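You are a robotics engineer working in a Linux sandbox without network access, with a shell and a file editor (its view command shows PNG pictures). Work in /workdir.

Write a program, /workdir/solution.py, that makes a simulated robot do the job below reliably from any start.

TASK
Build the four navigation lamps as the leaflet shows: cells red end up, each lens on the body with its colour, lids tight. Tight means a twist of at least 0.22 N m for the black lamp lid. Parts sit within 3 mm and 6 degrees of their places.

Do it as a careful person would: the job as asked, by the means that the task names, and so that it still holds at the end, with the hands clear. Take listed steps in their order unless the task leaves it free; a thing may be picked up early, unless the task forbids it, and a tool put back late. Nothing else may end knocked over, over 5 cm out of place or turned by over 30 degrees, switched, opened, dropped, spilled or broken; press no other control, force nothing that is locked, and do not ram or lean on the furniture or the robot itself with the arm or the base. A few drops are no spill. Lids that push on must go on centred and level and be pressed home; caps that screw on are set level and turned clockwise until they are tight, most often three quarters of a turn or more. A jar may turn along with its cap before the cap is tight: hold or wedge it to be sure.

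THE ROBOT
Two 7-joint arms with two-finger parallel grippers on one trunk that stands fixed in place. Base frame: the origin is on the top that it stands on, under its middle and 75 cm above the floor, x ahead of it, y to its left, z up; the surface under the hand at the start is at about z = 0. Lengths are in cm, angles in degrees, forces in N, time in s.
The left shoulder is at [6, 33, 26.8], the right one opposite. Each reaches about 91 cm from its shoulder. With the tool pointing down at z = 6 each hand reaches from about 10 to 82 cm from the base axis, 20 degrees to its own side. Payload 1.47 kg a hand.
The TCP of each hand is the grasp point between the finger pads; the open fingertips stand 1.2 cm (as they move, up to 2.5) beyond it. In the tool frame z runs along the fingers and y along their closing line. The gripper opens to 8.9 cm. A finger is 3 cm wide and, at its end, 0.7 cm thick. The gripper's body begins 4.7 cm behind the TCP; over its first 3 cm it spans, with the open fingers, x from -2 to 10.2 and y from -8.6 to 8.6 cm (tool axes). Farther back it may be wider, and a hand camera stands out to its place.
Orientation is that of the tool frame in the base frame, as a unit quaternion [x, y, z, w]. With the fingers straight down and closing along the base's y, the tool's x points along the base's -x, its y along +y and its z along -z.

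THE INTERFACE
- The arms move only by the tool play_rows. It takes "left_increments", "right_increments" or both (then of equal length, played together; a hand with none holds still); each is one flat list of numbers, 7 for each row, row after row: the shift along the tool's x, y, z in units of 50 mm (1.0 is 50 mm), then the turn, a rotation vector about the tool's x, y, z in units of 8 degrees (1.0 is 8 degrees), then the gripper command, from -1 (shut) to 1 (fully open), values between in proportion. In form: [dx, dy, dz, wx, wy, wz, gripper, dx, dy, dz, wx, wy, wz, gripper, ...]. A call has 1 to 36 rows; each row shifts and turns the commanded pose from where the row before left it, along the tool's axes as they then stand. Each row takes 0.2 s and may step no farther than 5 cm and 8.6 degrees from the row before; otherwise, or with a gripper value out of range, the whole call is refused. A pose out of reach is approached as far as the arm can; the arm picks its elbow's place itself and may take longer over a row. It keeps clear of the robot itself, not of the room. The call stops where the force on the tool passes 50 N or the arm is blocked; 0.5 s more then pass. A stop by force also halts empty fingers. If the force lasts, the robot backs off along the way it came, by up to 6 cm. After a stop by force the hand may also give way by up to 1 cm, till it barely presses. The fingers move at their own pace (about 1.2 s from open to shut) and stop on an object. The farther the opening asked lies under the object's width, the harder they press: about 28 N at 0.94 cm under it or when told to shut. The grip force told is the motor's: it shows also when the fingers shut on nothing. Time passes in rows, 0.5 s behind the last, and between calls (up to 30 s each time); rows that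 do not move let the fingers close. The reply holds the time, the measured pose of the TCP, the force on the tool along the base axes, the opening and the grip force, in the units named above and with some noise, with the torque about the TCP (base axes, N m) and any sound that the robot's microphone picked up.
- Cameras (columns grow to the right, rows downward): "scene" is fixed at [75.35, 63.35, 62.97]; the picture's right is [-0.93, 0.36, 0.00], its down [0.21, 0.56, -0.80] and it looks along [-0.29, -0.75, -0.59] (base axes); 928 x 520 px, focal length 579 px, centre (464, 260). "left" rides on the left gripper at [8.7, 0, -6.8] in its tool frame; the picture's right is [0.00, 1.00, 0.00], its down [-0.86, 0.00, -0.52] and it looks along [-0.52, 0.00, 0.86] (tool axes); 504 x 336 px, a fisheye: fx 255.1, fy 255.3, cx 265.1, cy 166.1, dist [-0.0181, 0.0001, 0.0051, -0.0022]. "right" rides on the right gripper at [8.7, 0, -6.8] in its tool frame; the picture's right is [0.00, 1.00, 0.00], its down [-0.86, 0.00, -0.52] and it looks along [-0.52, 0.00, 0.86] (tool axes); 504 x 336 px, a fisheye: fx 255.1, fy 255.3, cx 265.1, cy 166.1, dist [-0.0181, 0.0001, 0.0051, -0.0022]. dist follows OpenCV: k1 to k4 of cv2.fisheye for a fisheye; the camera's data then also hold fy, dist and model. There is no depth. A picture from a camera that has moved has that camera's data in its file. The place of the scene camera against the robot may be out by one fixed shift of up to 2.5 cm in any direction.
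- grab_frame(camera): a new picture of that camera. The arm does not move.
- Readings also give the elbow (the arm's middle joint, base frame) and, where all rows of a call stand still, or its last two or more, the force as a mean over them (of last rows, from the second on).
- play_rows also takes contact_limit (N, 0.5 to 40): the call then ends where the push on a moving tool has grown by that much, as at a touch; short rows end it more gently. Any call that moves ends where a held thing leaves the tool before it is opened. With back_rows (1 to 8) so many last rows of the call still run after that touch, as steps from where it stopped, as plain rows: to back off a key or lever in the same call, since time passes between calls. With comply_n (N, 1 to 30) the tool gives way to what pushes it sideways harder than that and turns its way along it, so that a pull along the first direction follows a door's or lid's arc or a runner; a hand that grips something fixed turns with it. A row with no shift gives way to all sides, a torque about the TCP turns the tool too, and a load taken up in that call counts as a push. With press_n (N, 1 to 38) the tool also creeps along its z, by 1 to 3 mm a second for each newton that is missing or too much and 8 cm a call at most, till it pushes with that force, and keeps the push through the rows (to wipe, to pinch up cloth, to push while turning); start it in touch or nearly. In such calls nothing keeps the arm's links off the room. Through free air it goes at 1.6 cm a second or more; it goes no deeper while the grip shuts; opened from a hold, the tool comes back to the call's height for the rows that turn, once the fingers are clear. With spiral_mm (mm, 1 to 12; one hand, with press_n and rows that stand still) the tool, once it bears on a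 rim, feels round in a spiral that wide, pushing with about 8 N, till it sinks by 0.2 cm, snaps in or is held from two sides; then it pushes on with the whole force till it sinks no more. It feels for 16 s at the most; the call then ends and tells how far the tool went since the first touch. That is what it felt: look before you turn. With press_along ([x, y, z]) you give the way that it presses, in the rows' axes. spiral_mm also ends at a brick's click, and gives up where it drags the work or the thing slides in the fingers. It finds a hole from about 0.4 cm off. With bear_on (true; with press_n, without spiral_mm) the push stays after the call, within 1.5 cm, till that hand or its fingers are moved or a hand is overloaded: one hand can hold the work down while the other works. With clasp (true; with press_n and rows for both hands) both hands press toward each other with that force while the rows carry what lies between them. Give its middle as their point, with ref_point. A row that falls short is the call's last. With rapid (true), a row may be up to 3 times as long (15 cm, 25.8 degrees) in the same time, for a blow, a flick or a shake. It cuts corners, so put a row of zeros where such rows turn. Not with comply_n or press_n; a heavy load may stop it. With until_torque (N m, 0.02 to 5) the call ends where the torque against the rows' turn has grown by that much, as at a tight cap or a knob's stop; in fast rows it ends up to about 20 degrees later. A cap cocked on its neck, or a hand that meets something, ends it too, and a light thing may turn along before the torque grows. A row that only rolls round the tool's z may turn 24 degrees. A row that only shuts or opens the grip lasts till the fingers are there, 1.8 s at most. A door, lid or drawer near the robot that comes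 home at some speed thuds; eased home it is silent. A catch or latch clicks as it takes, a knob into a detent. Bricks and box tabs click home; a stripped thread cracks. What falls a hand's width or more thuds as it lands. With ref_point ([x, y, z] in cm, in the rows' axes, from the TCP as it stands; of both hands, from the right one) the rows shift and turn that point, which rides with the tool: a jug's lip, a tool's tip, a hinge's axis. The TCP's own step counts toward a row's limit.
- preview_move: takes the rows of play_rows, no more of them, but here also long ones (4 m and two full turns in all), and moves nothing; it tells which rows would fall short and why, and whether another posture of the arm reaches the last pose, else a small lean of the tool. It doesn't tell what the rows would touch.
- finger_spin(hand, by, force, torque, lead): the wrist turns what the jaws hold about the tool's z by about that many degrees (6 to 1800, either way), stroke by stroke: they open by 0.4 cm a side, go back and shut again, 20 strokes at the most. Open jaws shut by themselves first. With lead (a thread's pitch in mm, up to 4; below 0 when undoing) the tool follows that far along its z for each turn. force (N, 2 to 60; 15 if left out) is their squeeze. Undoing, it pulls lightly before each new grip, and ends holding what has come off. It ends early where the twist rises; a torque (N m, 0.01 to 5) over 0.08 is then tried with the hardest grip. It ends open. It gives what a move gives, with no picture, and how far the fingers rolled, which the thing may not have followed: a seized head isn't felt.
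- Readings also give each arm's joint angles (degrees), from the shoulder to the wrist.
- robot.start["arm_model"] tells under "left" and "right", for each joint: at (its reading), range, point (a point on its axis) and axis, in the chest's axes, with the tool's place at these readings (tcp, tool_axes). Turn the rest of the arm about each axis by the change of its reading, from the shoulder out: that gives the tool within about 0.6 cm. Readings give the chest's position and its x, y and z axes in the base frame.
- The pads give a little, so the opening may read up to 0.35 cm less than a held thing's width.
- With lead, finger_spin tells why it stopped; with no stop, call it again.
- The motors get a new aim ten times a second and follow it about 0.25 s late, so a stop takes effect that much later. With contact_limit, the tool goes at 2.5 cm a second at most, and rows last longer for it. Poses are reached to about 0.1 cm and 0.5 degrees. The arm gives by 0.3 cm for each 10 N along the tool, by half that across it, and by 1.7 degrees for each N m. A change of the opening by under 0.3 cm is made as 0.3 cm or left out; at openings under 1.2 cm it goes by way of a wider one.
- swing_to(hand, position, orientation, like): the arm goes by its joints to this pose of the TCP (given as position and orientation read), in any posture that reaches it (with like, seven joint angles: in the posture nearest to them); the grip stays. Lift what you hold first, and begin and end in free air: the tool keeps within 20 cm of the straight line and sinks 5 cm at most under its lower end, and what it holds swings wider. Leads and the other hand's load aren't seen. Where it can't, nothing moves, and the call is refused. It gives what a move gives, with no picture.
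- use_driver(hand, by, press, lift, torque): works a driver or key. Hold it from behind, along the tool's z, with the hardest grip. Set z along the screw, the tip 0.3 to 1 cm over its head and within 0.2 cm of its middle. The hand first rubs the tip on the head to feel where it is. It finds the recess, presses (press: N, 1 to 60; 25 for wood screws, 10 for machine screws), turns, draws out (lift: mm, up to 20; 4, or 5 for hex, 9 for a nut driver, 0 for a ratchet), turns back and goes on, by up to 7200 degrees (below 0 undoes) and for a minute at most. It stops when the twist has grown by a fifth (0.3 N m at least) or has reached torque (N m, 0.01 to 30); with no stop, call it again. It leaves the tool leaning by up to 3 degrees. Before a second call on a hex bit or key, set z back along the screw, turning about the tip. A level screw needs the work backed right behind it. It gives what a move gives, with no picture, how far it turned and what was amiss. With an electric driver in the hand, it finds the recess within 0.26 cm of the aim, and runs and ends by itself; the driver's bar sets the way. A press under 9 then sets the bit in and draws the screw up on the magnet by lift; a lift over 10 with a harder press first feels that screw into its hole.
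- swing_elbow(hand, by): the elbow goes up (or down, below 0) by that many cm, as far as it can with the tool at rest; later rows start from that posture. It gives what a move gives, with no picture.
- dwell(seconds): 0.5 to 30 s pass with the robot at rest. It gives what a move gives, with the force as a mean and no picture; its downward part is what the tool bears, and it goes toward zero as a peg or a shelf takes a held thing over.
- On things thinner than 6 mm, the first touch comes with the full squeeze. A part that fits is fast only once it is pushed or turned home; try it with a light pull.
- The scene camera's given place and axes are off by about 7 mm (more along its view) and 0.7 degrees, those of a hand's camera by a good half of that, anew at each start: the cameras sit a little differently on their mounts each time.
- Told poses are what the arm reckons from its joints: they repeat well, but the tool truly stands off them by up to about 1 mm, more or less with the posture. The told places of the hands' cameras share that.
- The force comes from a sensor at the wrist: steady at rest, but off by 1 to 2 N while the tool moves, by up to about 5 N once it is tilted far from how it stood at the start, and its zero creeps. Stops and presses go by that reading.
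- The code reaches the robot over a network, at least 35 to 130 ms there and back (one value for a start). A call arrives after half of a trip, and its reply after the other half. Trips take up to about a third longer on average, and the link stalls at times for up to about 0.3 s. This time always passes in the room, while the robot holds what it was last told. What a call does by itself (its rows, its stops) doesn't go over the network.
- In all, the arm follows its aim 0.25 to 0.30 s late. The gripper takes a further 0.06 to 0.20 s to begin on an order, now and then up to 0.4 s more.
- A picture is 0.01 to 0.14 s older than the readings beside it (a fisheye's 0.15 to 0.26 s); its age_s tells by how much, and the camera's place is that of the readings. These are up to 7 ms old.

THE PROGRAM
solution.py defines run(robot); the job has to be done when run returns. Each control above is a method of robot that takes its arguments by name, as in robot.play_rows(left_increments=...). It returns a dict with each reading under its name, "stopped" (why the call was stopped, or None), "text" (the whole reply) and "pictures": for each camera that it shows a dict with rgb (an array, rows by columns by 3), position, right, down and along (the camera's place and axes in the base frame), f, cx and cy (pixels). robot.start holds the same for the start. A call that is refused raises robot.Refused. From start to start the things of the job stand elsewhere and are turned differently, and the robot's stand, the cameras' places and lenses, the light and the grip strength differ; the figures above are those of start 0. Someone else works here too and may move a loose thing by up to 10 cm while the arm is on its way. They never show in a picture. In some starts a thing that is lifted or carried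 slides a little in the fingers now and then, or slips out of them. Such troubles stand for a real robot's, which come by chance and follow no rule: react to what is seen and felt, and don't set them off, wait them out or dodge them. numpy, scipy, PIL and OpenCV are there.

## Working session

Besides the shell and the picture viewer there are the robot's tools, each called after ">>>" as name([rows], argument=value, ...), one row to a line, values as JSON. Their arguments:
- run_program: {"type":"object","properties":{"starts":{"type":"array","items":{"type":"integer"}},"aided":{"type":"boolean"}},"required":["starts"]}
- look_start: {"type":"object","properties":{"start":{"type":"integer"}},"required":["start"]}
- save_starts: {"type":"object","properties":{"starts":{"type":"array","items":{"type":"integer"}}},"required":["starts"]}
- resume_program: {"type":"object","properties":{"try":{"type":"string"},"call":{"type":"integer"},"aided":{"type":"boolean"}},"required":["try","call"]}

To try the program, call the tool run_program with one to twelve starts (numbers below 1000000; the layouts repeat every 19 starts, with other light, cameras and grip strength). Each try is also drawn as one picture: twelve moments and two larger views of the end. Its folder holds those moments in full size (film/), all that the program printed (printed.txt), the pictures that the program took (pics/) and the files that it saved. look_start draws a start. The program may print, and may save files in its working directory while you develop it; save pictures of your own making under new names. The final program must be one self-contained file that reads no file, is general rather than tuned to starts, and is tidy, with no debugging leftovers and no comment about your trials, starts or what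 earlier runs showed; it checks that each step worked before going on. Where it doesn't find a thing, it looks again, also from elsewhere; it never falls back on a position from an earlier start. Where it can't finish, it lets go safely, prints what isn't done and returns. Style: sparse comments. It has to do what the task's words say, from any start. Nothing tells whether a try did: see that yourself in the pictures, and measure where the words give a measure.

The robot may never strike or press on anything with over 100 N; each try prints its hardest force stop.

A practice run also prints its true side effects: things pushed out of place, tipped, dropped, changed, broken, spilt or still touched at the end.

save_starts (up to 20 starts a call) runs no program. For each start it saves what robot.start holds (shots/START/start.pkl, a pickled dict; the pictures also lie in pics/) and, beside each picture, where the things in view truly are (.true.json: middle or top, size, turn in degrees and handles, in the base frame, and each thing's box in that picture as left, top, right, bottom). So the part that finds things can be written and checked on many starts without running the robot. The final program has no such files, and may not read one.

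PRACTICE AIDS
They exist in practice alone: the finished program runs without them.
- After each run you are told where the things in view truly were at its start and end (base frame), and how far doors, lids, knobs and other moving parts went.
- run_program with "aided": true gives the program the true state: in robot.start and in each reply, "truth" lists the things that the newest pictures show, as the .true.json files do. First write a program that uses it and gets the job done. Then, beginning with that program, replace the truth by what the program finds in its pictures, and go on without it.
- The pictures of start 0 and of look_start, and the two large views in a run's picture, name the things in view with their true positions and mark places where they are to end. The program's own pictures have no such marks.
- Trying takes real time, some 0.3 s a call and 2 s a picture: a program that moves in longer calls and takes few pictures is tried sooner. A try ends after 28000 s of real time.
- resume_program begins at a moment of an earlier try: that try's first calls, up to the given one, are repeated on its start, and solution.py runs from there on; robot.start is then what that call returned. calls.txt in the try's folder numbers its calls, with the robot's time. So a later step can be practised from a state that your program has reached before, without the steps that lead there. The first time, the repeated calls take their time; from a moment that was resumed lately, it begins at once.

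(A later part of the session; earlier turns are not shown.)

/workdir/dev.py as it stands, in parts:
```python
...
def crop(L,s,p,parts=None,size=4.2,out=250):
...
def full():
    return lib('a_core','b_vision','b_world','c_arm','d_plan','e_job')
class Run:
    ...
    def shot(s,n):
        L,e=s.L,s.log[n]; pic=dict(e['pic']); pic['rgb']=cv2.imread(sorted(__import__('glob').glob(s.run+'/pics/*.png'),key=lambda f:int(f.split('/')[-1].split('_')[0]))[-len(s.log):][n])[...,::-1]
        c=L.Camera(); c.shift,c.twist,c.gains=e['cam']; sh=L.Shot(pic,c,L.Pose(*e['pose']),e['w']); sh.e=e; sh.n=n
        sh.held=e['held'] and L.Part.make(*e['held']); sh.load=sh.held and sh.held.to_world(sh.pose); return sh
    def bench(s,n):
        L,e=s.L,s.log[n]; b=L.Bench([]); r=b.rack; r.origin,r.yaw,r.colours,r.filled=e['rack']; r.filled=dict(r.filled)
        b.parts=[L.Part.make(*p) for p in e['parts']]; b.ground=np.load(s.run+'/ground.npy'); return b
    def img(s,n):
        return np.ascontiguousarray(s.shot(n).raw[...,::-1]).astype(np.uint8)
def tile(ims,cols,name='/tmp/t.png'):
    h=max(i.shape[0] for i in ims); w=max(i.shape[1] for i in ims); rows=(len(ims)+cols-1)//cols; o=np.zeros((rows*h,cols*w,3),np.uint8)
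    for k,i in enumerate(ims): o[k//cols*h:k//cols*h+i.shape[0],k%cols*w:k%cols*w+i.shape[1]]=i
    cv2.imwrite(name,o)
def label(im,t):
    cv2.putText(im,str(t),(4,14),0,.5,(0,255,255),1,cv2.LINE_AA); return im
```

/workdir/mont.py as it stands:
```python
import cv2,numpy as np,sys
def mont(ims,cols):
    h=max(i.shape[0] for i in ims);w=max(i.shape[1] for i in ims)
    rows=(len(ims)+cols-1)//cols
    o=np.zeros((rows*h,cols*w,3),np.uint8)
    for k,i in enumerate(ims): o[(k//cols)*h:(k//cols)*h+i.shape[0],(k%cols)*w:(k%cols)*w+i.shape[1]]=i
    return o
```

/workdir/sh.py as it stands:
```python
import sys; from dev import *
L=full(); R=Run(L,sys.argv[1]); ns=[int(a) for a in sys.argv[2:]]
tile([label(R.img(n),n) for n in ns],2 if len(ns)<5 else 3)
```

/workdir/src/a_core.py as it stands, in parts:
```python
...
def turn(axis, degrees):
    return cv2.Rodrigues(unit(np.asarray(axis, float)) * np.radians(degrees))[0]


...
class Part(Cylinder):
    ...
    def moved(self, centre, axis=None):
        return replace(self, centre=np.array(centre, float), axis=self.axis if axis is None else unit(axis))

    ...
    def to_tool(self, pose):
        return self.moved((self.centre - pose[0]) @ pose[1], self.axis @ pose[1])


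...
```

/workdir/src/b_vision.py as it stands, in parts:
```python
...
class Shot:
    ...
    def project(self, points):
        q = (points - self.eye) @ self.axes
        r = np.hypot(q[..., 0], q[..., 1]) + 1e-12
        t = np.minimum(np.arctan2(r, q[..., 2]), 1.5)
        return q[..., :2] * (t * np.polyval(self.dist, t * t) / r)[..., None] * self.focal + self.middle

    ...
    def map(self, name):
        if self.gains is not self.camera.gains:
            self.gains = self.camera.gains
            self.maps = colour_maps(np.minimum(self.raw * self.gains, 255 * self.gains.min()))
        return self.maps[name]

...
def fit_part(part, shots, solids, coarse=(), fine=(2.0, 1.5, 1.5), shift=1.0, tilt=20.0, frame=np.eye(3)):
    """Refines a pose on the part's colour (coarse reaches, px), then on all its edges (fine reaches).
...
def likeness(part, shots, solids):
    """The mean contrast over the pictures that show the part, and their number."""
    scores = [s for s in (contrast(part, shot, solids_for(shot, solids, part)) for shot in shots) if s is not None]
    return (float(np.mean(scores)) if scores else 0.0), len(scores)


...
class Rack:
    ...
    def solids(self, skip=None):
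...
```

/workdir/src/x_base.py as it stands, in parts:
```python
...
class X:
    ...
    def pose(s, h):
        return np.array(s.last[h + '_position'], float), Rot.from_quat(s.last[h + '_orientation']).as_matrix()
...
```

```bash
cd /workdir && awk '/>fill \(\(ring 3 0/{f=1} /fill \(\(ring 0 0/{f=0} f' runs/014_start0/notes.txt | cut -c1-230 | grep -v "^parts" | awk '/fill \(\(ring 2 0/{g=1} /fill \(\(ring 1 0/{g=0} !g'
```

```text
>fill ((ring 3 0))
 >take ((right ring[44.4, -23.48, 1.6]/[0.004, 0.006, 1.0] P[44.41, -23.46, 3.66] y180 l0 5.58))
  #221 r t332 P[44.32, -23.52, 15.13] y110 l0 err [-0.08 -0.04  0.03] w 5.61 F [-0.3  0.  -0.2] el56  
  #222 shot68
  #223 r t336 P[44.34, -23.51, 8.19] y-180 l0 err [-0.07 -0.05 -0.03] w 5.61 F [-0.3 -0.5 -0.1] el56  
  #224 shot69
  >refine (ring[44.4, -23.48, 1.6]/[0.004, 0.006, 1.0] (shot68 shot69))
   fit ring[44.41, -23.56, 1.66]/[-0.013, 0.017, 1.0] 0.48
   fit ring[44.38, -23.52, 1.72]/[0.004, 0.006, 1.0] 0.39
   fit ring[44.41, -23.57, 1.67]/[-0.015, 0.018, 1.0] 0.48
   fit ring[44.42, -23.59, 1.75]/[-0.031, 0.015, 0.999] 0.49
   fit ring[44.39, -23.47, 1.47]/[-0.014, -0.006, 1.0] 0.45
   fit ring[44.4, -23.54, 1.62]/[-0.005, 0.015, 1.0] 0.49
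   fit ring[44.36, -23.47, 1.46]/[0.041, 0.034, 0.999] 0.39
   fit ring[44.41, -23.56, 1.7]/[-0.092, 0.081, 0.992] 0.34
  >lose (right ring[44.4, -23.48, 1.6]/[0.004, 0.006, 1.0])
   >search_near (right [44.4, -23.48, 1.6])
    #225 r t341 P[44.12, -25.5, 22.03] y84 l0 err [-0.07 -0.04  0.03] w 8.89 F [-0.3  0.1 -0.1] el56  
    #226 shot70
    #227 r t345 P[46.23, -22.94, 22.03] y-166 l0 err [-0.11  0.06  0.03] w 8.89 F [ 0.  -0.4  0. ] el56  
    #228 shot71
    #229 r t349 P[43.19, -21.8, 22.04] y-56 l0 err [-0.1   0.02  0.04] w 8.89 F [-0.2 -0.1  0.3] el56  
    #230 shot72
 <take False
 >take ((right ring[44.29, -39.01, 1.56]/[0.009, 0.012, 1.0] P[44.31, -38.98, 3.62] y180 l1 5.58))
  #232 r t352 P[44.24, -39.03, 15.22] y-110 l0 err [-0.05 -0.02  0.12] w 5.61 F [-0.3  0.3  0.1] el56  
  #233 shot73
  #234 r t356 P[44.25, -39.07, 8.34] y180 l1 err [-0.06 -0.09  0.15] w 5.61 F [-0.2 -0.3  0.4] el56  
  #235 shot74
  >refine (ring[44.29, -39.01, 1.56]/[0.009, 0.012, 1.0] (shot73 shot74))
   fit ring[44.25, -39.01, 1.43]/[0.004, 0.013, 1.0] 0.87
   fit ring[44.25, -39.01, 1.43]/[0.0, 0.0, 1.0] 0.87
  <refine ring[44.25, -39.01, 1.43]/[0.0, 0.0, 1.0]
  #236 r t357 P[44.22, -39.07, 5.92] y-180 l0 err [-0.03 -0.06  0.18] w 5.61 F [-0.2 -0.3 -0.1] el56  
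  #237 r t359 P[44.23, -39.1, 3.65] y-180 l0 err [-0.02 -0.09  0.16] w 5.61 F [-0.2  0.3  0.2] el55  
  #238 shot75
  >refine (ring[44.25, -39.01, 1.43]/[0.0, 0.0, 1.0] (shot73 shot74 shot75))
   fit ring[44.26, -38.99, 1.5]/[0.009, -0.004, 1.0] 0.73
   fit ring[44.26, -38.99, 1.5]/[0.0, 0.0, 1.0] 0.72
  <refine ring[44.26, -38.99, 1.5]/[0.0, 0.0, 1.0]
  #239 r t361 P[44.22, -39.1, 3.65] y-180 l0 err [-0.03 -0.09  0.16] w 3.81 F [-0.2  0.2  0.2] el55  
  #240 r t362 P[44.2, -39.09, 6.21] y-180 l0 err [-0.05 -0.08  0.22] w 3.81 F [-0.2  0.  -0.1] el56  
 <take True
 >insert (right (ring 3 0))
  #242 r t366 P[55.36, -1.54, 15.42] y-150 l0 err [-0.15  0.03  0.07] w 3.81 F [-0.2 -0.3 -0.1] el51  
  #243 shot76
  >check_hold (right shot76)
   fit ring[0.03, 0.02, 2.14]/[0.007, 0.0, -1.0] 0.69
   fit ring[-0.04, 0.03, 2.19]/[0.026, 0.001, -1.0] 0.77
   fit ring[-0.05, 0.03, 2.2]/[0.028, 0.001, -1.0] 0.77
  <check_hold False
  rack [49.71 -6.69  0.04] 1.14 0.95
  #244 r t367 P[55.48, -1.59, 15.4] y-150 l0 err [-0.08 -0.02  0.06] w 3.81 F [-0.2 -0.2 -0.1] el51  
  >push_home (right P[55.56, -1.57, 9.78] y-150 l0)
   #245 r t368 P[55.49, -1.59, 14.52] y-150 l0 err [-0.07 -0.02  0.04] w 3.81 F [-0.3 -0.3 -0.4] el51  
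   #246 r t372 P[55.57, -1.54, 9.73] y-150 l0 err [-0.05  0.02  0.15] w 3.81 F [-1.  -0.9  3.2] el49  
  <push_home -0.05
  #247 r t373 P[55.56, -1.53, 9.62] y-150 l0 err [-0.06  0.03  0.04] w 5.08 F [ 0.3  0.3 -0.1] el49  
  #248 r t374 P[55.57, -1.57, 13.65] y-150 l0 err [-0.05 -0.01  0.07] w 5.08 F [-0.2 -0.1 -0.1] el50  
  >confirm (right (ring 3 0) ring[55.61, -1.54, 7.48]/[0.0, 0.004, 1.0])
   #249 shot77
   rack [49.67 -6.72  0.07] 1.18 0.96
   fit ring[55.61, -1.56, 7.63]/[-0.007, 0.008, 1.0] 0.77
   checked ([0.04, 0.04, -0.03] 0.62 0.77 (0.75 1))
>fill ((ring 1 0))
 >take ((right ring[36.32, -21.03, 1.23]/[0.015, 0.337, 0.942] P[36.35, -20.34, 3.17] y-90 l20 5.58))
  #270 r t402 P[36.29, -21.06, 15.12] y-173 l0 err [-0.03 -0.03  0.02] w 5.61 F [ 0.  -0.3 -0.2] el56  
  #271 shot83
  #272 r t406 P[36.3, -20.34, 7.9] y-90 l20 err [-0.05 -0.    0.06] w 5.61 F [ 0.   0.4 -0.3] el56  
  #273 shot84
  >refine (ring[36.32, -21.03, 1.23]/[0.015, 0.337, 0.942] (shot83 shot84))
   fit ring[36.3, -20.96, 1.2]/[0.001, 0.335, 0.942] 0.88
  <refine ring[36.3, -20.96, 1.2]/[0.001, 0.335, 0.942]
  #274 r t407 P[36.28, -20.3, 5.49] y-90 l20 err [-0.02 -0.03  0.1 ] w 5.61 F [-0.4  0.3  0.3] el56  
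  #275 r t409 P[36.41, -20.27, 3.46] y-90 l20 err [ 0.11 -0.    0.32] w 5.61 F [-0.6  0.3  0. ] el56 stopped in row 7 (right hand): the force on the tool changed by as much as was asked; the commanded pose now lies on the row's li
  #276 shot85
  >refine (ring[36.3, -20.96, 1.2]/[0.001, 0.335, 0.942] (shot83 shot84 shot85))
   fit ring[36.3, -20.96, 1.2]/[0.001, 0.336, 0.942] 0.83
  <refine ring[36.3, -20.96, 1.2]/[0.001, 0.336, 0.942]
  #277 r t411 P[36.41, -20.27, 3.47] y-90 l20 err [0.   0.   0.01] w 3.63 F [-0.5  0.4  0.2] el56  
  #278 r t412 P[36.39, -20.29, 6.0] y-90 l20 err [-0.02 -0.02  0.04] w 3.12 F [-0.6  0.3  0.2] el56  
  #279 r t413 P[36.41, -20.29, 6.43] y-90 l20 err [ 0.   -0.02 -9.04] w 0.84 F [-0.1  0.3  0.3] el56 stopped in row 1 (right hand): the held thing left the tool; the commanded pose is now the measured one 
  >search_near (right [36.39, -20.29, 6.0])
   #280 r t416 P[35.02, -18.82, 21.96] y-47 l0 err [-0.01 -0.   -0.04] w 8.89 F [-0.3 -0.1 -0.2] el55  
   #281 shot86
   #282 r t420 P[38.24, -19.55, 22.0] y-157 l0 err [ 0.   -0.03  0.  ] w 8.89 F [-0.5 -0.2  0. ] el56  
   #283 shot87
   #284 r t424 P[36.52, -22.27, 21.97] y93 l0 err [ 0.04  0.02 -0.03] w 8.89 F [0.  0.2 0.1] el54  
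   #285 shot88
 <take False
 >take ((right ring[35.97, -19.03, 0.62]/[0.009, -0.004, 1.0] P[36.0, -19.02, 2.93] y-90 l12 5.58))
  #287 r t430 P[35.97, -19.06, 15.1] y-151 l0 err [-0.   -0.03  0.  ] w 5.61 F [-0.4  0.   0.1] el56  
  #288 shot89
  #289 r t433 P[36.02, -19.05, 7.25] y-90 l12 err [ 0.02 -0.03  0.  ] w 5.61 F [-0.7  0.   0.2] el57  
  #290 shot90
  >refine (ring[35.97, -19.03, 0.62]/[0.009, -0.004, 1.0] (shot89 shot90))
   fit ring[35.96, -19.05, 0.62]/[0.001, 0.017, 1.0] 0.89
   fit ring[35.96, -19.04, 0.63]/[0.0, 0.0, 1.0] 0.90
  <refine ring[35.96, -19.04, 0.63]/[0.0, 0.0, 1.0]
  #291 r t434 P[35.98, -19.04, 5.14] y-90 l12 err [ 0.02 -0.02 -0.05] w 5.61 F [-0.4  0.2 -0.5] el56  
  #292 r t436 P[36.13, -18.96, 3.61] y-90 l12 err [0.17 0.06 0.67] w 5.61 F [-0.1  0.  -0.1] el56 stopped in row 6 (right hand): the force on the tool changed by as much as was asked; the commanded pose now lies on the row's line,
  >mark_obstacle (right ring[35.96, -19.04, 0.63]/[0.0, 0.0, 1.0])
  #293 r t437 P[35.98, -19.03, 7.26] y-90 l12 err [-0.02 -0.01  0.01] w 5.61 F [-0.2  0.6  0.3] el57  
 <take False
 >take ((right ring[45.66, -29.49, 1.55]/[-0.005, 0.009, 1.0] P[45.63, -29.47, 3.86] y180 l12 5.58))
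  #295 r t440 P[45.69, -29.57, 15.11] y-110 l0 err [ 0.03 -0.08  0.01] w 5.61 F [-0.7 -0.1  0.1] el57  
  #296 shot91
  #297 r t443 P[45.62, -29.53, 8.21] y180 l12 err [-0.01 -0.06  0.04] w 5.61 F [-0.3  0.  -0.3] el55  
  #298 shot92
  >refine (ring[45.66, -29.49, 1.55]/[-0.005, 0.009, 1.0] (shot91 shot92))
   fit ring[45.64, -29.48, 1.55]/[-0.003, 0.006, 1.0] 0.77
   fit ring[45.64, -29.48, 1.54]/[-0.0, 0.0, 1.0] 0.78
  <refine ring[45.64, -29.48, 1.54]/[-0.0, 0.0, 1.0]
  #299 r t444 P[45.51, -29.51, 6.09] y-180 l12 err [-0.1  -0.03 -0.01] w 5.61 F [-0.6  0.1 -0.6] el55  
  #300 r t446 P[45.58, -29.51, 3.88] y180 l12 err [-0.03 -0.03  0.03] w 5.61 F [-0.3  0.2 -0.4] el54  
  #301 shot93
  >refine (ring[45.64, -29.48, 1.54]/[-0.0, 0.0, 1.0] (shot91 shot92 shot93))
   fit ring[45.64, -29.48, 1.54]/[0.005, 0.004, 1.0] 0.66
   fit ring[45.64, -29.48, 1.54]/[0.0, 0.0, 1.0] 0.65
  <refine ring[45.64, -29.48, 1.54]/[0.0, 0.0, 1.0]
  #302 r t448 P[45.58, -29.51, 3.89] y180 l12 err [-0.03 -0.03  0.04] w 3.76 F [-0.3  0.2 -0.2] el54  
  #303 r t449 P[45.53, -29.5, 6.41] y180 l12 err [-0.08 -0.02  0.06] w 3.76 F [-0.2 -0.1 -0.3] el55  
 <take True
 >insert (right (ring 1 0))
  #305 r t452 P[43.44, -1.85, 15.62] y-150 l12 err [-0.09  0.    0.07] w 3.76 F [-0.7  0.  -0.5] el53  
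  #306 shot94
  >check_hold (right shot94)
   fit ring[0.53, 0.04, 2.26]/[-0.206, 0.0, -0.979] 0.67
   fit ring[0.49, 0.04, 2.28]/[-0.191, 0.002, -0.982] 0.72
   fit ring[0.35, 0.02, 2.69]/[-0.293, 0.006, -0.956] 0.52
  <check_hold False
  rack [49.7  -6.72  0.04] 1.14 0.96
  #307 r t453 P[43.44, -1.9, 15.62] y-150 l12 err [-0.09 -0.07  0.1 ] w 3.76 F [-0.7  0.1 -0.4] el53  
  >push_home (right P[43.53, -1.83, 9.96] y-150 l12)
   #308 r t454 P[43.47, -1.89, 14.73] y-150 l12 err [-0.06 -0.06  0.07] w 3.76 F [-0.7  0.2 -0.4] el53  
   #309 r t458 P[43.59, -1.75, 9.97] y-150 l12 err [-0.    0.02  0.21] w 3.76 F [-1.  -0.4  2.9] el52  
  <push_home 0.01
  #310 r t459 P[43.58, -1.75, 9.85] y-150 l12 err [-0.01  0.02  0.09] w 5.04 F [-0.5  0.2 -0.2] el52  
  #311 r t461 P[43.6, -1.8, 13.82] y-150 l12 err [ 0.01 -0.03  0.06] w 5.04 F [-0.3  0.2  0.2] el53  
  >confirm (right (ring 1 0) ring[43.64, -1.75, 7.53]/[0.001, -0.002, 1.0])
   #312 shot95
   rack [49.74 -6.64  0.03] 1.17 0.99
   fit ring[43.7, -1.72, 7.66]/[-0.001, 0.005, 1.0] 0.85
   checked ([0.07, 0.05, 0.03] 0.29 0.85 (0.91 1))
```

```bash
cd /workdir && cat > ms.py <<'E'
import sys; from dev import *
L=full(); R=Run(L,sys.argv[1]); ims=[]
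for n in map(int,sys.argv[2:]):
    s=R.shot(n); b=R.bench(n); was=s.load; s.load=None; F=s.pose.axes; out=[]
    for dx in (-.4,0,.4):
      for dz in (-.2,0.2,.6):
        for t in (-8,0,8):
            g=was.moved(was.centre+F@[dx,0,dz],L.turn(F[:,1],t)@was.axis)
            p,a=L.fit_part(g,[s],b.solids(),(),(4.,3.,2.,1.5,1.5),(.5,.05,.5),(1,15,1),F); out.append((a,p))
    out.sort(key=lambda o:-o[0])
    print(n,'was',s.held.centre.round(2),s.held.axis.round(3))
    for a,p in out[:4]: q=p.to_tool(s.pose); print('  ',round(a,2),q.centre.round(2),q.axis.round(3))
    ims+= [crop(L,s,was,size=4,out=400),crop(L,s,was,[out[0][1]],size=4,out=400)]
tile(ims,4)
E
python ms.py 014_start1 93 94 71 115
```

```text
93 was [-0.08  0.    2.06] [ 0.201  0.    -0.98 ]
   0.88 [-0.23 -0.01  2.47] [ 0.181  0.004 -0.984]
   0.88 [-0.22 -0.01  2.46] [ 0.181  0.004 -0.984]
   0.88 [-0.22 -0.01  2.46] [ 0.18   0.004 -0.984]
   0.52 [-0.37 -0.01  2.52] [ 0.109  0.003 -0.994]
94 was [-0.06 -0.01  2.13] [ 0.198  0.001 -0.98 ]
   0.83 [-0.26  0.03  2.45] [ 0.204  0.004 -0.979]
   0.82 [-0.26  0.03  2.45] [ 0.205  0.004 -0.979]
   0.82 [-0.25  0.03  2.45] [ 0.204  0.005 -0.979]
   0.5 [0.09 0.02 2.23] [ 0.317 -0.001 -0.949]
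71 was [ 0.53 -0.    2.16] [-0.211 -0.    -0.978]
   0.78 [0.62 0.08 2.21] [-0.204  0.001 -0.979]
   0.75 [0.61 0.08 2.22] [-0.202  0.001 -0.979]
   0.75 [0.61 0.08 2.22] [-0.202  0.001 -0.979]
   0.75 [0.63 0.07 2.2 ] [-0.205  0.    -0.979]
115 was [0.13 0.   1.9 ] [ 0.002 -0.    -1.   ]
   0.83 [0.   0.04 2.01] [ 0.038 -0.004 -0.999]
   0.83 [-0.01  0.04  2.02] [ 0.04  -0.003 -0.999]
   0.83 [0.01 0.03 2.  ] [ 0.034 -0.004 -0.999]
   0.83 [0.02 0.03 1.99] [ 0.034 -0.004 -0.999]
```

View /tmp/t.png

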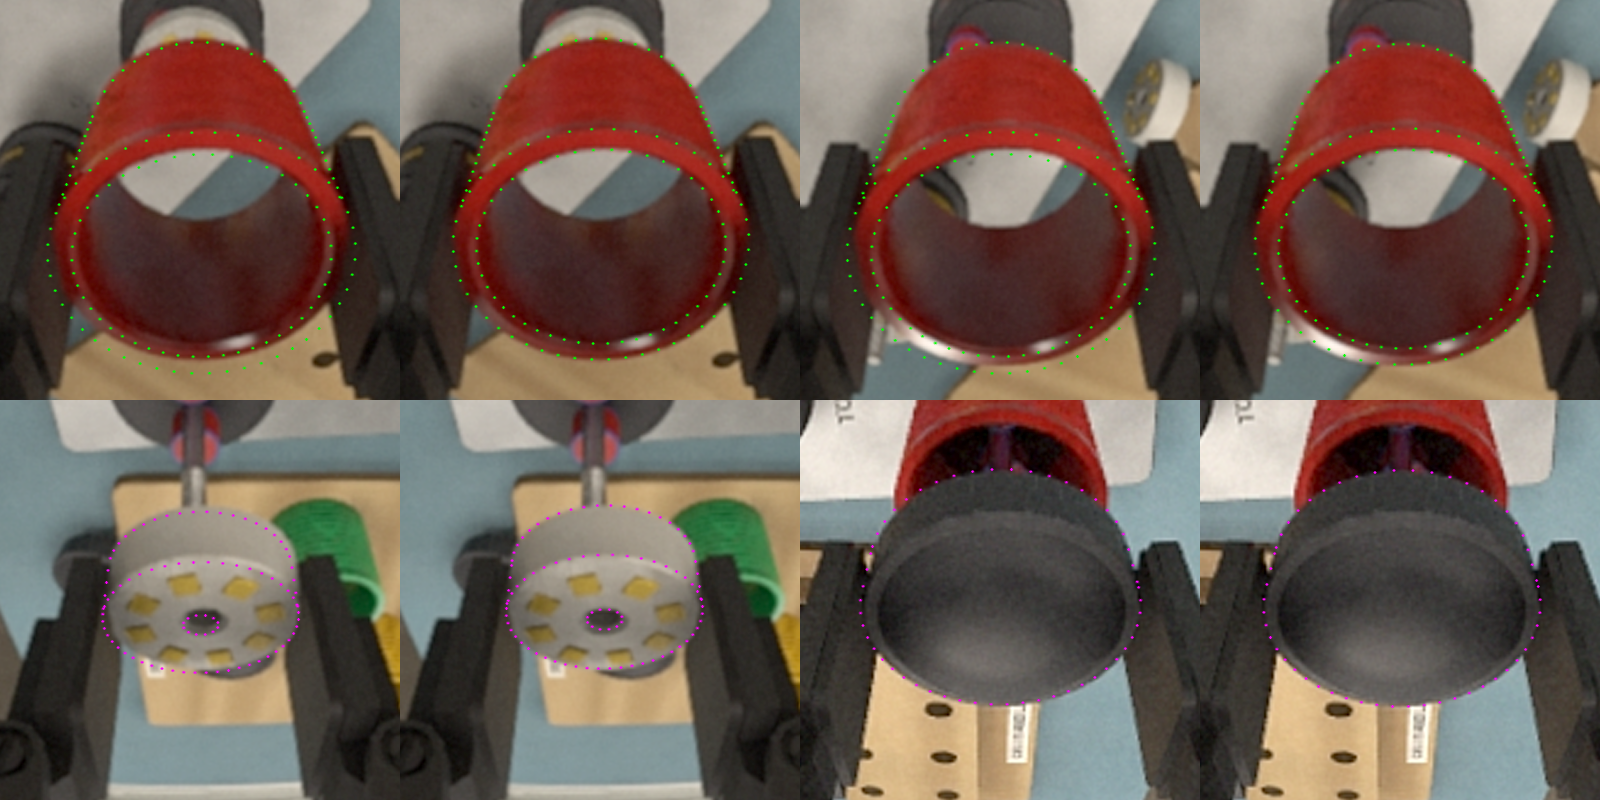

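```bash
cd /workdir && python sh.py 014_start0 68 69 84 85 89 90; sed -n '275,279p;292p' runs/014_start0/calls.txt; awk '/>take \(\(right ring\[35.96/{f=1} f' runs/014_start0/notes.txt | head -20 | cut -c1-200; grep -h "#292 " runs/014_start0/notes.txt
```

```text
275 409.2 s play_rows
276 409.3 s grab_frame
277 411.4 s play_rows
278 412.4 s play_rows
279 413.0 s play_rows
292 435.9 s play_rows
 >take ((right ring[35.96, -19.04, 0.63]/[0.0, 0.0, 1.0] P[35.97, -19.05, 3.08] y150 l24 5.58))
  #314 r t463 P[35.93, -19.07, 15.15] y-157 l0 err [-0.03 -0.03  0.05] w 5.57 F [-0.6  0.3  0.1] el56  
  #315 shot96
  #316 r t467 P[35.99, -19.01, 7.32] y150 l24 err [0.02 0.04 0.07] w 5.57 F [-0.4  0.   0.5] el56  
  #317 shot97
  >refine (ring[35.96, -19.04, 0.63]/[0.0, 0.0, 1.0] (shot96 shot97))
   fit ring[35.97, -19.01, 0.6]/[0.016, 0.004, 1.0] 0.89
   fit ring[35.98, -19.02, 0.62]/[0.0, 0.0, 1.0] 0.87
  <refine ring[35.98, -19.02, 0.62]/[0.0, 0.0, 1.0]
  #318 r t468 P[36.03, -19.04, 5.39] y150 l24 err [ 0.04 -0.02  0.07] w 5.57 F [-0.8  0.1  0.3] el56  
  #319 r t470 P[36.04, -18.97, 3.27] y150 l24 err [0.05 0.05 0.2 ] w 5.57 F [-1.6 -0.7  1.7] el56 stopped in row 7 (right hand): the force on the tool changed by as much as was asked; the commanded po
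  #320 shot98
  >refine (ring[35.98, -19.02, 0.62]/[0.0, 0.0, 1.0] (shot96 shot97 shot98))
   fit ring[35.96, -19.02, 0.59]/[0.025, 0.007, 1.0] 0.89
   fit ring[35.97, -19.02, 0.61]/[0.0, 0.0, 1.0] 0.83
  <refine ring[35.97, -19.02, 0.61]/[0.0, 0.0, 1.0]
  #321 r t471 P[36.03, -18.99, 3.3] y150 l24 err [-0.01 -0.02  0.03] w 3.72 F [-0.6  0.6  1.1] el56  
  #322 r t472 P[36.01, -18.97, 5.77] y150 l24 err [-0.03  0.    0.  ] w 3.72 F [-0.6  0.2  0.2] el56  
 <take True
 >insert (right (ring 0 0))
  #292 r t436 P[36.13, -18.96, 3.61] y-90 l12 err [0.17 0.06 0.67] w 5.61 F [-0.1  0.  -0.1] el56 stopped in row 6 (right hand): the force on the tool changed by as much as was asked; the commanded pose now lies on the row's line, as far along as the tool got 
```

View /tmp/t.png

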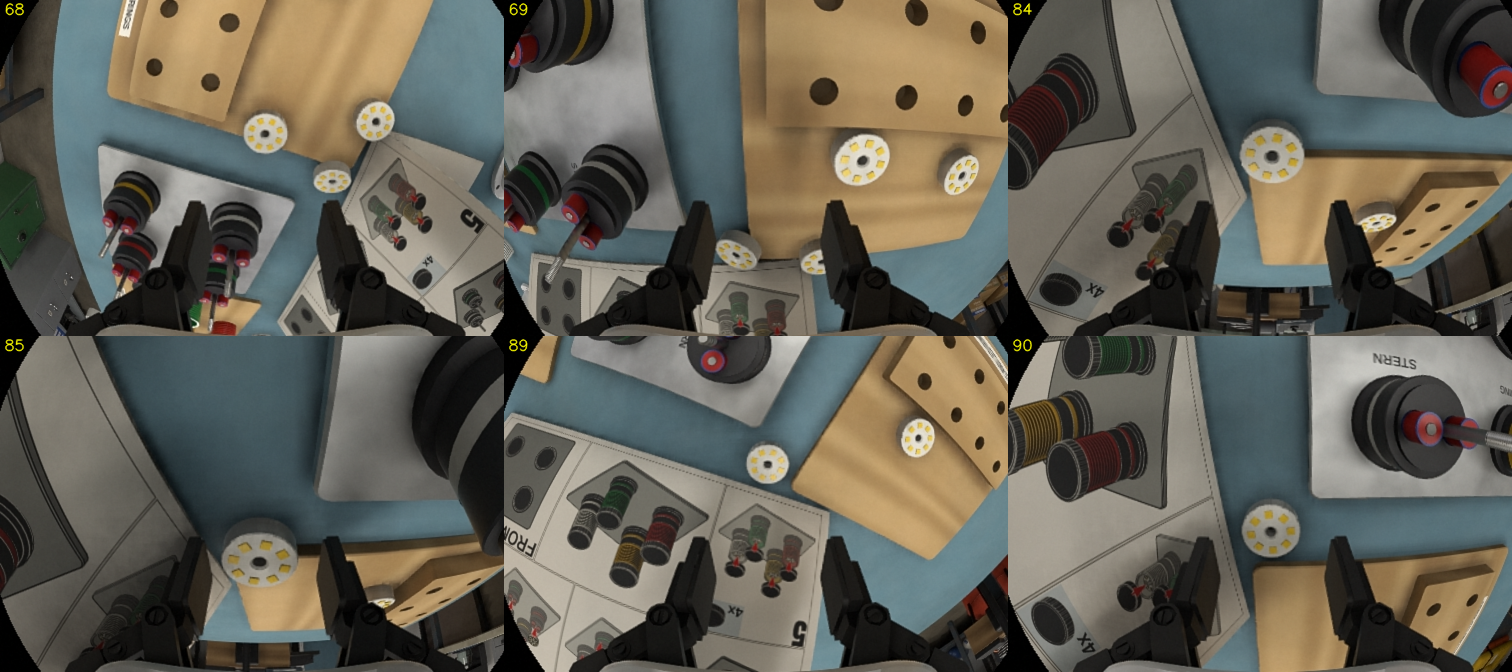

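```bash
cd /workdir && cat > g1.py <<'E'
import sys; from dev import *
L=full(); R=Run(L,sys.argv[1]); b=R.bench(30)
ims=[]
for n in map(int,sys.argv[2:]):
    s=R.shot(n); G=L.GRID; uv=s.project(G).astype(np.float32)
    im=cv2.remap(R.img(n),uv[...,0],uv[...,1],cv2.INTER_LINEAR); im=cv2.resize(im,None,fx=3,fy=3)
    g=cv2.resize(b.ground,None,fx=3,fy=3,interpolation=cv2.INTER_NEAREST)
    for lv,c in ((0.05,(0,0,255)),(1.0,(0,255,0)),(5,(255,0,0))):
        cs,_=cv2.findContours((g>lv).astype(np.uint8),cv2.RETR_LIST,cv2.CHAIN_APPROX_NONE); cv2.drawContours(im,cs,-1,c,1)
    ims.append(im[100:600,200:1000])
tile(ims,2)
E
python g1.py 014_start0 89 90 96 97; python - <<'E'
from dev import *
L=full(); R=Run(L,'014_start0'); b=R.bench(68); p=min(b.parts,key=lambda p:np.linalg.norm(p.centre-[44.4,-23.5,1.6]))
ims=[]
for n in (68,69):
    s=R.shot(n); print(L.likeness(p,[s],b.solids(p)), s.camera.gains)
    u=s.project(p.centre).astype(int); print(s.raw[u[1]-10,u[0]], s.raw[u[1]-35,u[0]])
    ims+=[crop(L,s,p,out=330),cv2.cvtColor((s.map('white')*255).astype(np.uint8),cv2.COLOR_GRAY2BGR)]
tile(ims,4,'/tmp/u.png')
E
```

```text
(1.0378606617450714, 1) [0.99230766 1.         1.035461  ]
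[213. 201. 161.] [156. 126.  84.]
(0.18586847744882107, 1) [0.99230766 1.         1.035461  ]
[139. 110.  72.] [157. 129.  87.]
```

View /tmp/t.png

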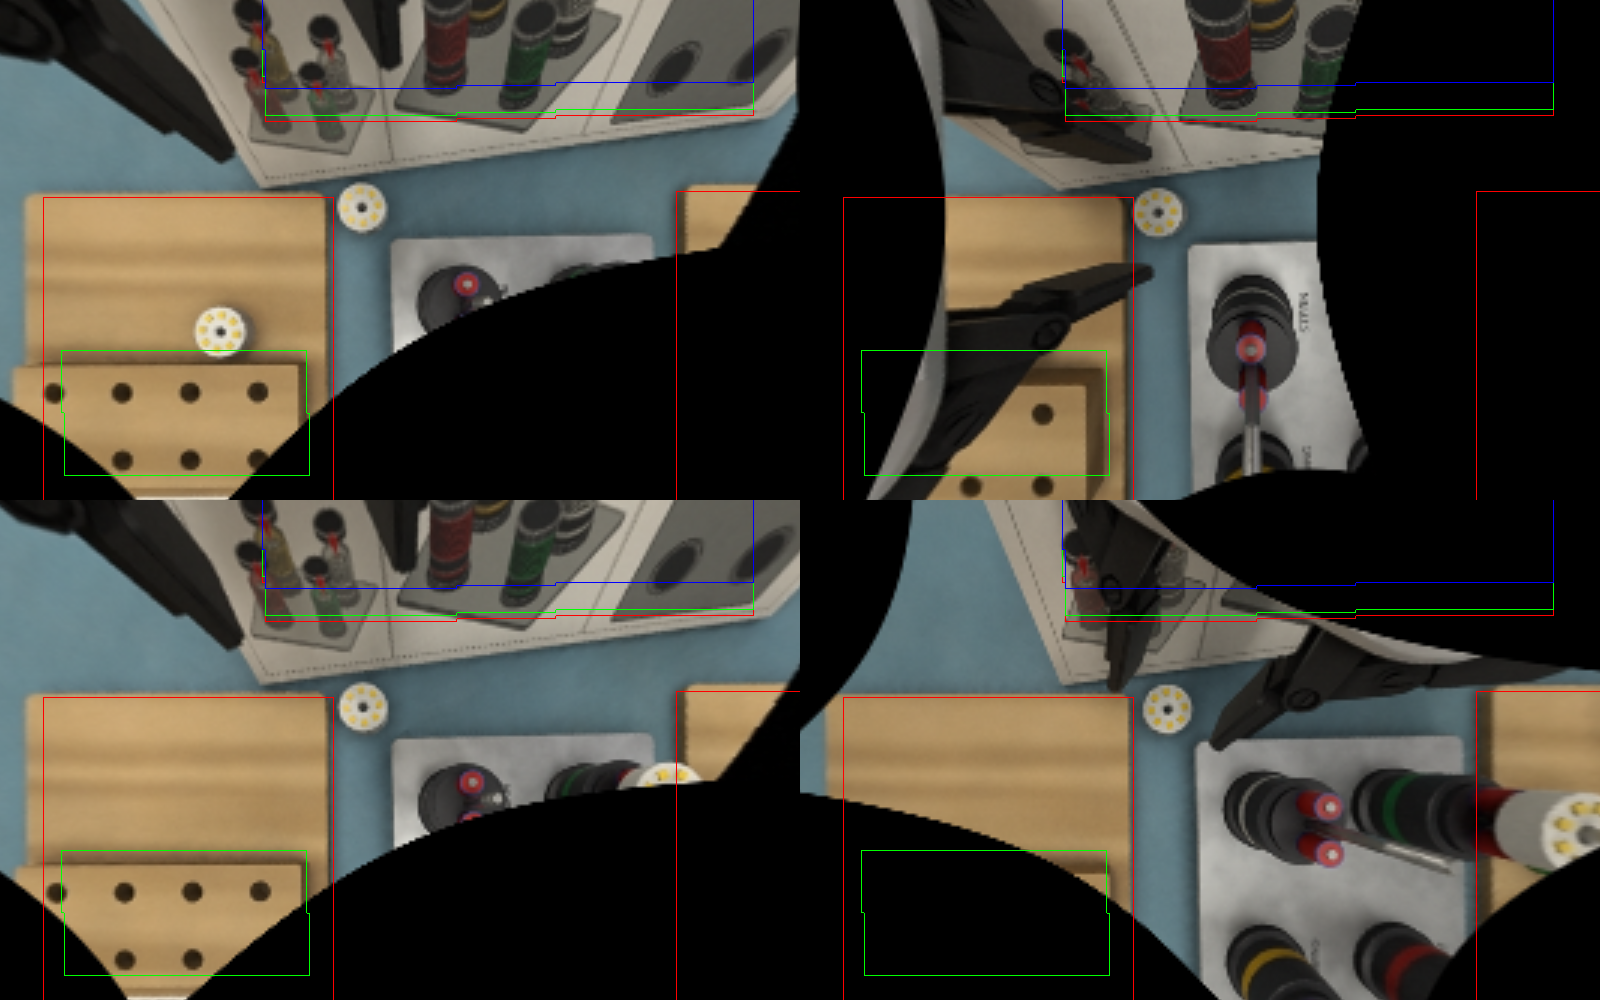

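View /tmp/u.png

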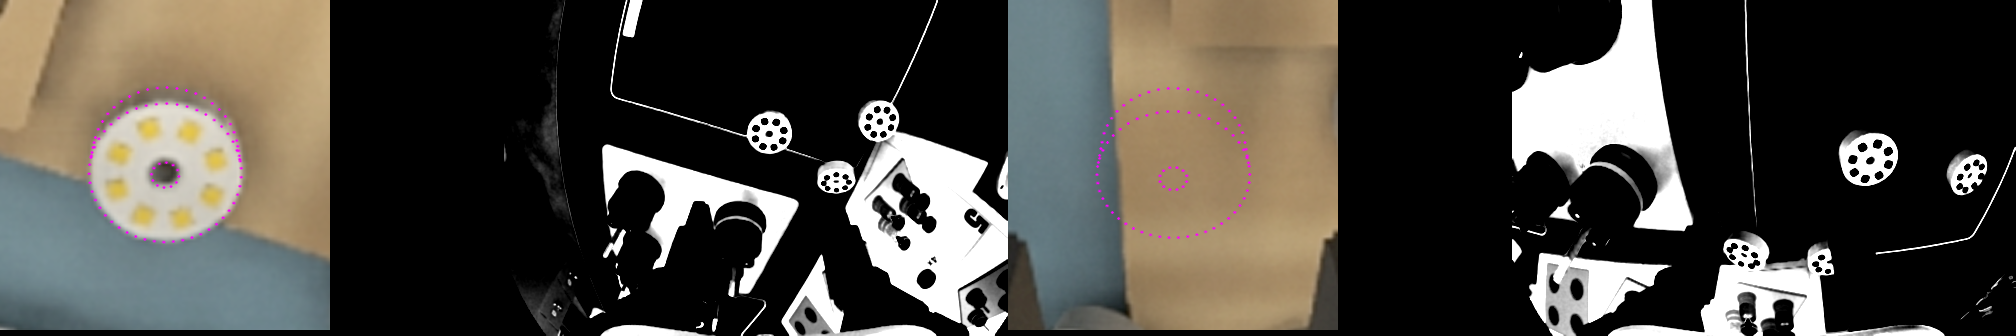

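```bash
cd /workdir && cat > g2.py <<'E'
import sys; from dev import *
L=full(); R=Run(L,sys.argv[1]); b=R.bench(30)
ims=[]
for n in map(int,sys.argv[2:]):
    s=R.shot(n); G=L.GRID; uv=s.project(G).astype(np.float32)
    im=cv2.remap(R.img(n),uv[...,0],uv[...,1],cv2.INTER_LINEAR)
    cs,_=cv2.findContours((b.ground>.05).astype(np.uint8),cv2.RETR_LIST,cv2.CHAIN_APPROX_NONE); cv2.drawContours(im,cs,-1,(0,0,255),1)
    ims.append(label(np.ascontiguousarray(im[20:170,70:390]),'%d %s'%(n,s.e['side'][0])))
tile(ims,5)
E
python g2.py 014_start0 $(seq 0 39); grep -n "shot2[0-9]$\|shot3[0-9]$" runs/014_start0/notes.txt | tr -s ' ' | paste -sd' '
```

```text
50: #46 shot20 52: #48 shot21 61: #54 shot22 63: #56 shot23 70: #59 shot24 80: #64 shot25 95: #70 shot26 102: #73 shot27 104: #75 shot28 111: #78 shot29 121: #83 shot30 136: #89 shot31 143: #92 shot32 146: #94 shot33 149: #97 shot34 151: #99 shot35 156: #102 shot36 158: #104 shot37 165: #107 shot38 175: #112 shot39
```

View /tmp/t.png

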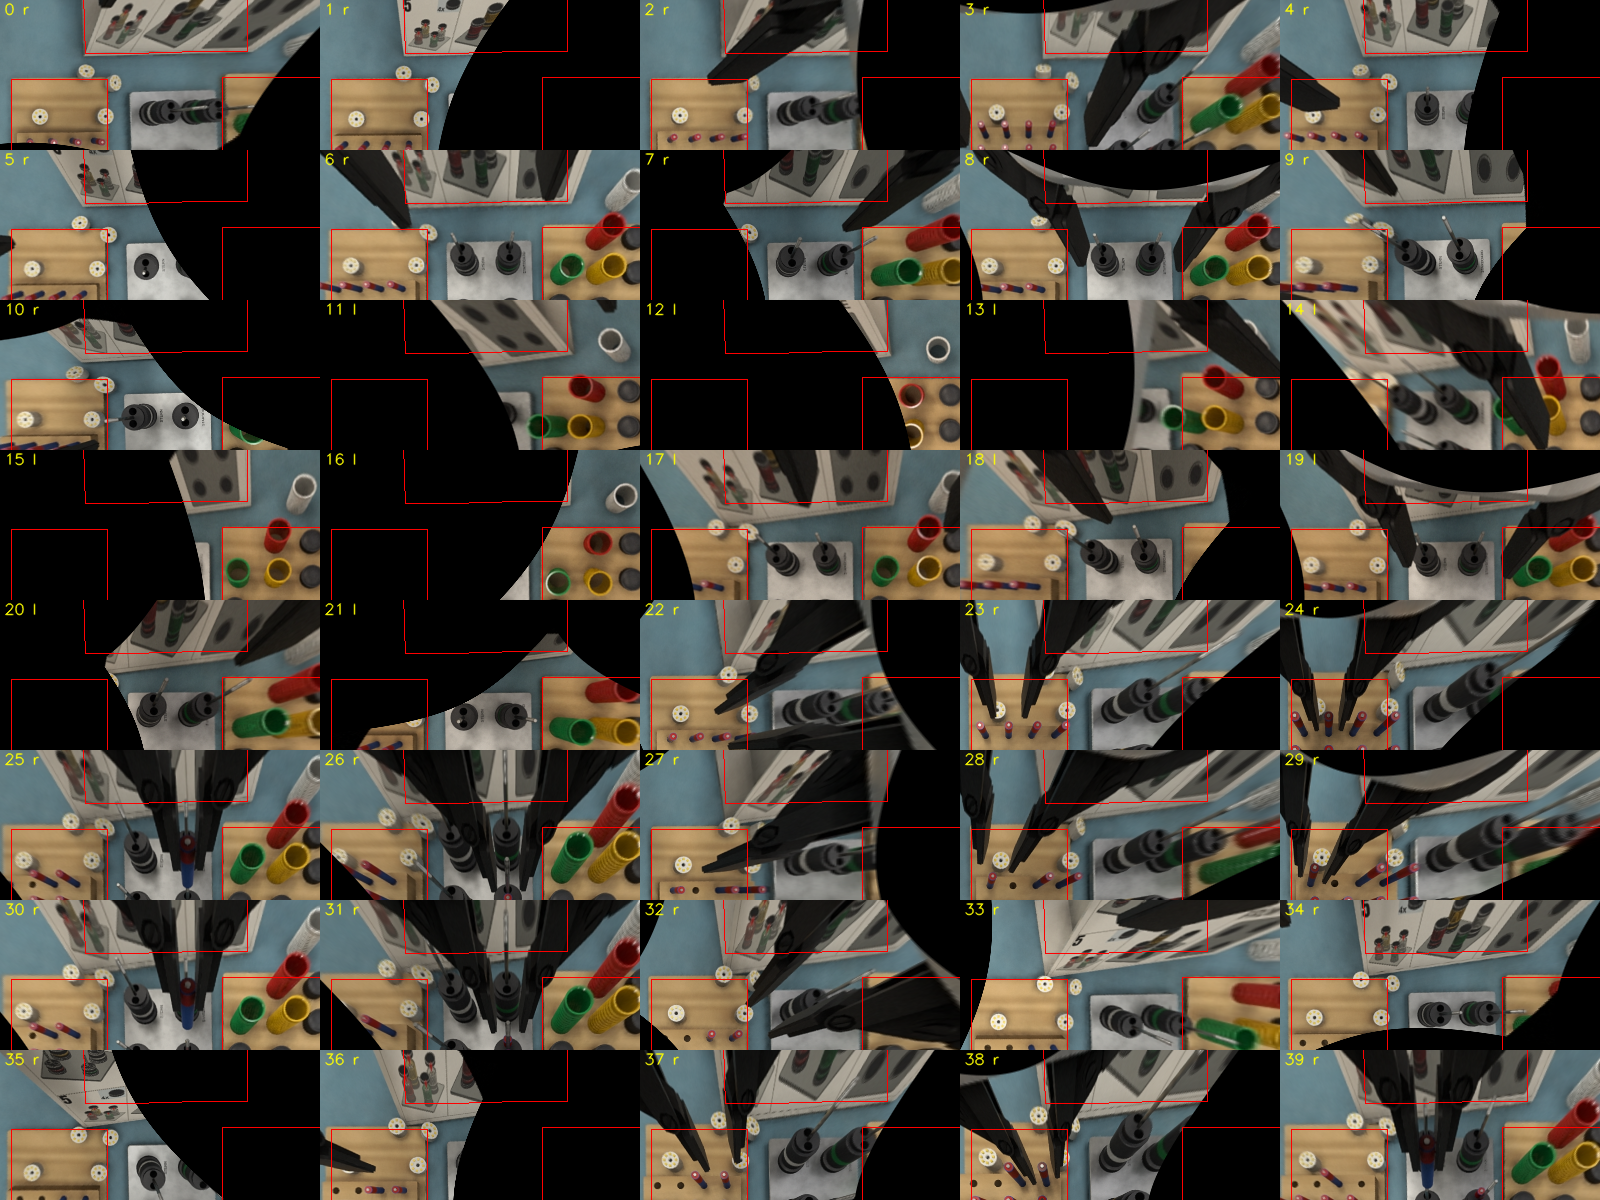

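```bash
cd /workdir && sed -n 1,48p runs/014_start0/notes.txt | cut -c1-130; ls runs/014_start0/film; python - <<'E'
import cv2,glob
from dev import tile
f=sorted(glob.glob('runs/014_start0/film/*'))
tile([cv2.imread(x)[0:330,330:900] for x in f[:6]],3)
E
```

```text
#0 r t0 P[38.6, -25.48, 35.3] y0 l0 err None w 8.89 F [0. 0. 0.] el51  
#0 l t0 P[37.63, 10.7, 30.38] y0 l0 err None w 8.89 F [0. 0. 0.] el56  
>survey ()
 #1 l t6 P[40.03, 43.03, 26.03] y-164 l0 err [0.03 0.03 0.03] w 8.89 F [-0.2  0.   0. ] el55  
 #2 r t8 P[38.61, -25.48, 35.28] y0 l0 err [ 0.01  0.   -0.02] w 8.89 F [-0.3  0.1 -0.2] el55  
 #3 r t14 P[37.99, -42.02, 26.04] y180 l0 err [-0.01 -0.02  0.04] w 8.89 F [-0.3 -0.3  0.1] el55  
 #4 shot0
 #5 r t17 P[33.92, -32.05, 26.06] y-110 l10 err [-0.08 -0.05  0.06] w 8.89 F [-0.3 -0.6 -0.3] el51  
 #6 shot1
 #7 r t22 P[53.96, -41.99, 25.06] y100 l10 err [-0.04  0.01  0.06] w 8.89 F [-0.5  0.   0.1] el56  
 #8 shot2
 #9 r t26 P[63.94, -31.97, 23.03] y180 l10 err [-0.06  0.03  0.03] w 8.89 F [-0.7 -0.7  0.1] el54  
 #10 shot3
 #11 r t29 P[57.96, -20.02, 25.02] y-90 l10 err [-0.04 -0.02  0.02] w 8.89 F [-0.2 -0.1 -0.1] el55  
 #12 shot4
 #13 r t32 P[43.89, -18.01, 25.03] y-60 l0 err [-0.11 -0.01  0.03] w 8.89 F [-0.1 -0.1  0.1] el56  
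 #14 shot5
 #15 r t36 P[49.96, -6.01, 23.92] y-170 l0 err [-0.04 -0.01 -0.08] w 8.89 F [-0.4 -0.6  0.4] el55  
 #16 shot6
 #17 r t40 P[49.37, -6.47, 15.47] y102 l0 err [-0.13  0.03 -0.03] w 8.89 F [-0.3  0.1 -0.1] el54  
 #18 shot7
 #19 r t43 P[49.43, -6.52, 16.93] y176 l20 err [-0.07 -0.02 -0.07] w 8.89 F [-0.3 -0.4  0.4] el56  
 #20 shot8
 #21 r t47 P[49.47, -6.49, 15.91] y-113 l15 err [-0.03  0.01 -0.09] w 8.89 F [-0.6 -0.2  0. ] el51  
 #22 shot9
 #23 r t50 P[49.37, -6.53, 15.47] y-39 l0 err [-0.13 -0.03 -0.03] w 8.89 F [-0.7 -0.3  0.1] el53  
 #24 shot10
 rack [49.68 -6.7   0.  ] 1.15 0.94
 #25 r t56 P[40.03, -43.06, 26.04] y164 l0 err [ 0.03 -0.06  0.04] w 8.89 F [-0.5 -0.3 -0.1] el53  
 #26 l t57 P[38.04, 42.02, 26.02] y-180 l0 err [0.04 0.02 0.02] w 8.89 F [0.1 0.1 0.1] el55  
 #27 shot11
 #28 l t60 P[34.02, 31.99, 26.05] y110 l10 err [ 0.02 -0.01  0.05] w 8.89 F [0.  0.3 0.1] el50  
 #29 shot12
 #30 l t62 P[34.01, 31.99, 26.04] y110 l10 err [ 0.01 -0.01  0.04] w 8.89 F [-0.2  0.3  0. ] el52  
 #31 l t67 P[54.04, 42.02, 25.02] y-100 l10 err [0.04 0.02 0.02] w 8.89 F [-0.1  0.1 -0.1] el56  
 #32 shot13
 #33 l t70 P[63.96, 31.96, 23.06] y180 l10 err [-0.04 -0.04  0.06] w 8.89 F [ 0.   0.2 -0.1] el54  
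 #34 shot14
 #35 l t74 P[57.98, 19.92, 25.1] y90 l10 err [-0.02 -0.08  0.1 ] w 8.89 F [0.  0.3 0.1] el55  
 #36 shot15
 #37 l t76 P[43.94, 18.04, 25.06] y60 l0 err [-0.06  0.04  0.06] w 8.89 F [0.1 0.2 0.2] el56  
 #38 shot16
 #39 l t81 P[49.92, 5.94, 23.97] y170 l0 err [-0.08 -0.06 -0.03] w 8.89 F [0.1 0.1 0.2] el55  
 #40 shot17
 #41 l t85 P[49.85, -5.97, 15.5] y-112 l0 err [-0.15  0.03  0.  ] w 8.89 F [0.  0.4 0.1] el50  
 #42 shot18
 #43 l t88 P[49.84, -5.98, 17.0] y173 l20 err [-0.16  0.02  0.  ] w 8.89 F [-0.1  0.2 -0.3] el53  
 #44 shot19
00_0s.png
01_43s.png
02_67s.png
03_107s.png
04_159s.png
05_227s.png
06_282s.png
07_392s.png
08_535s.png
09_705s.png
10_794s.png
11_911s.png
```

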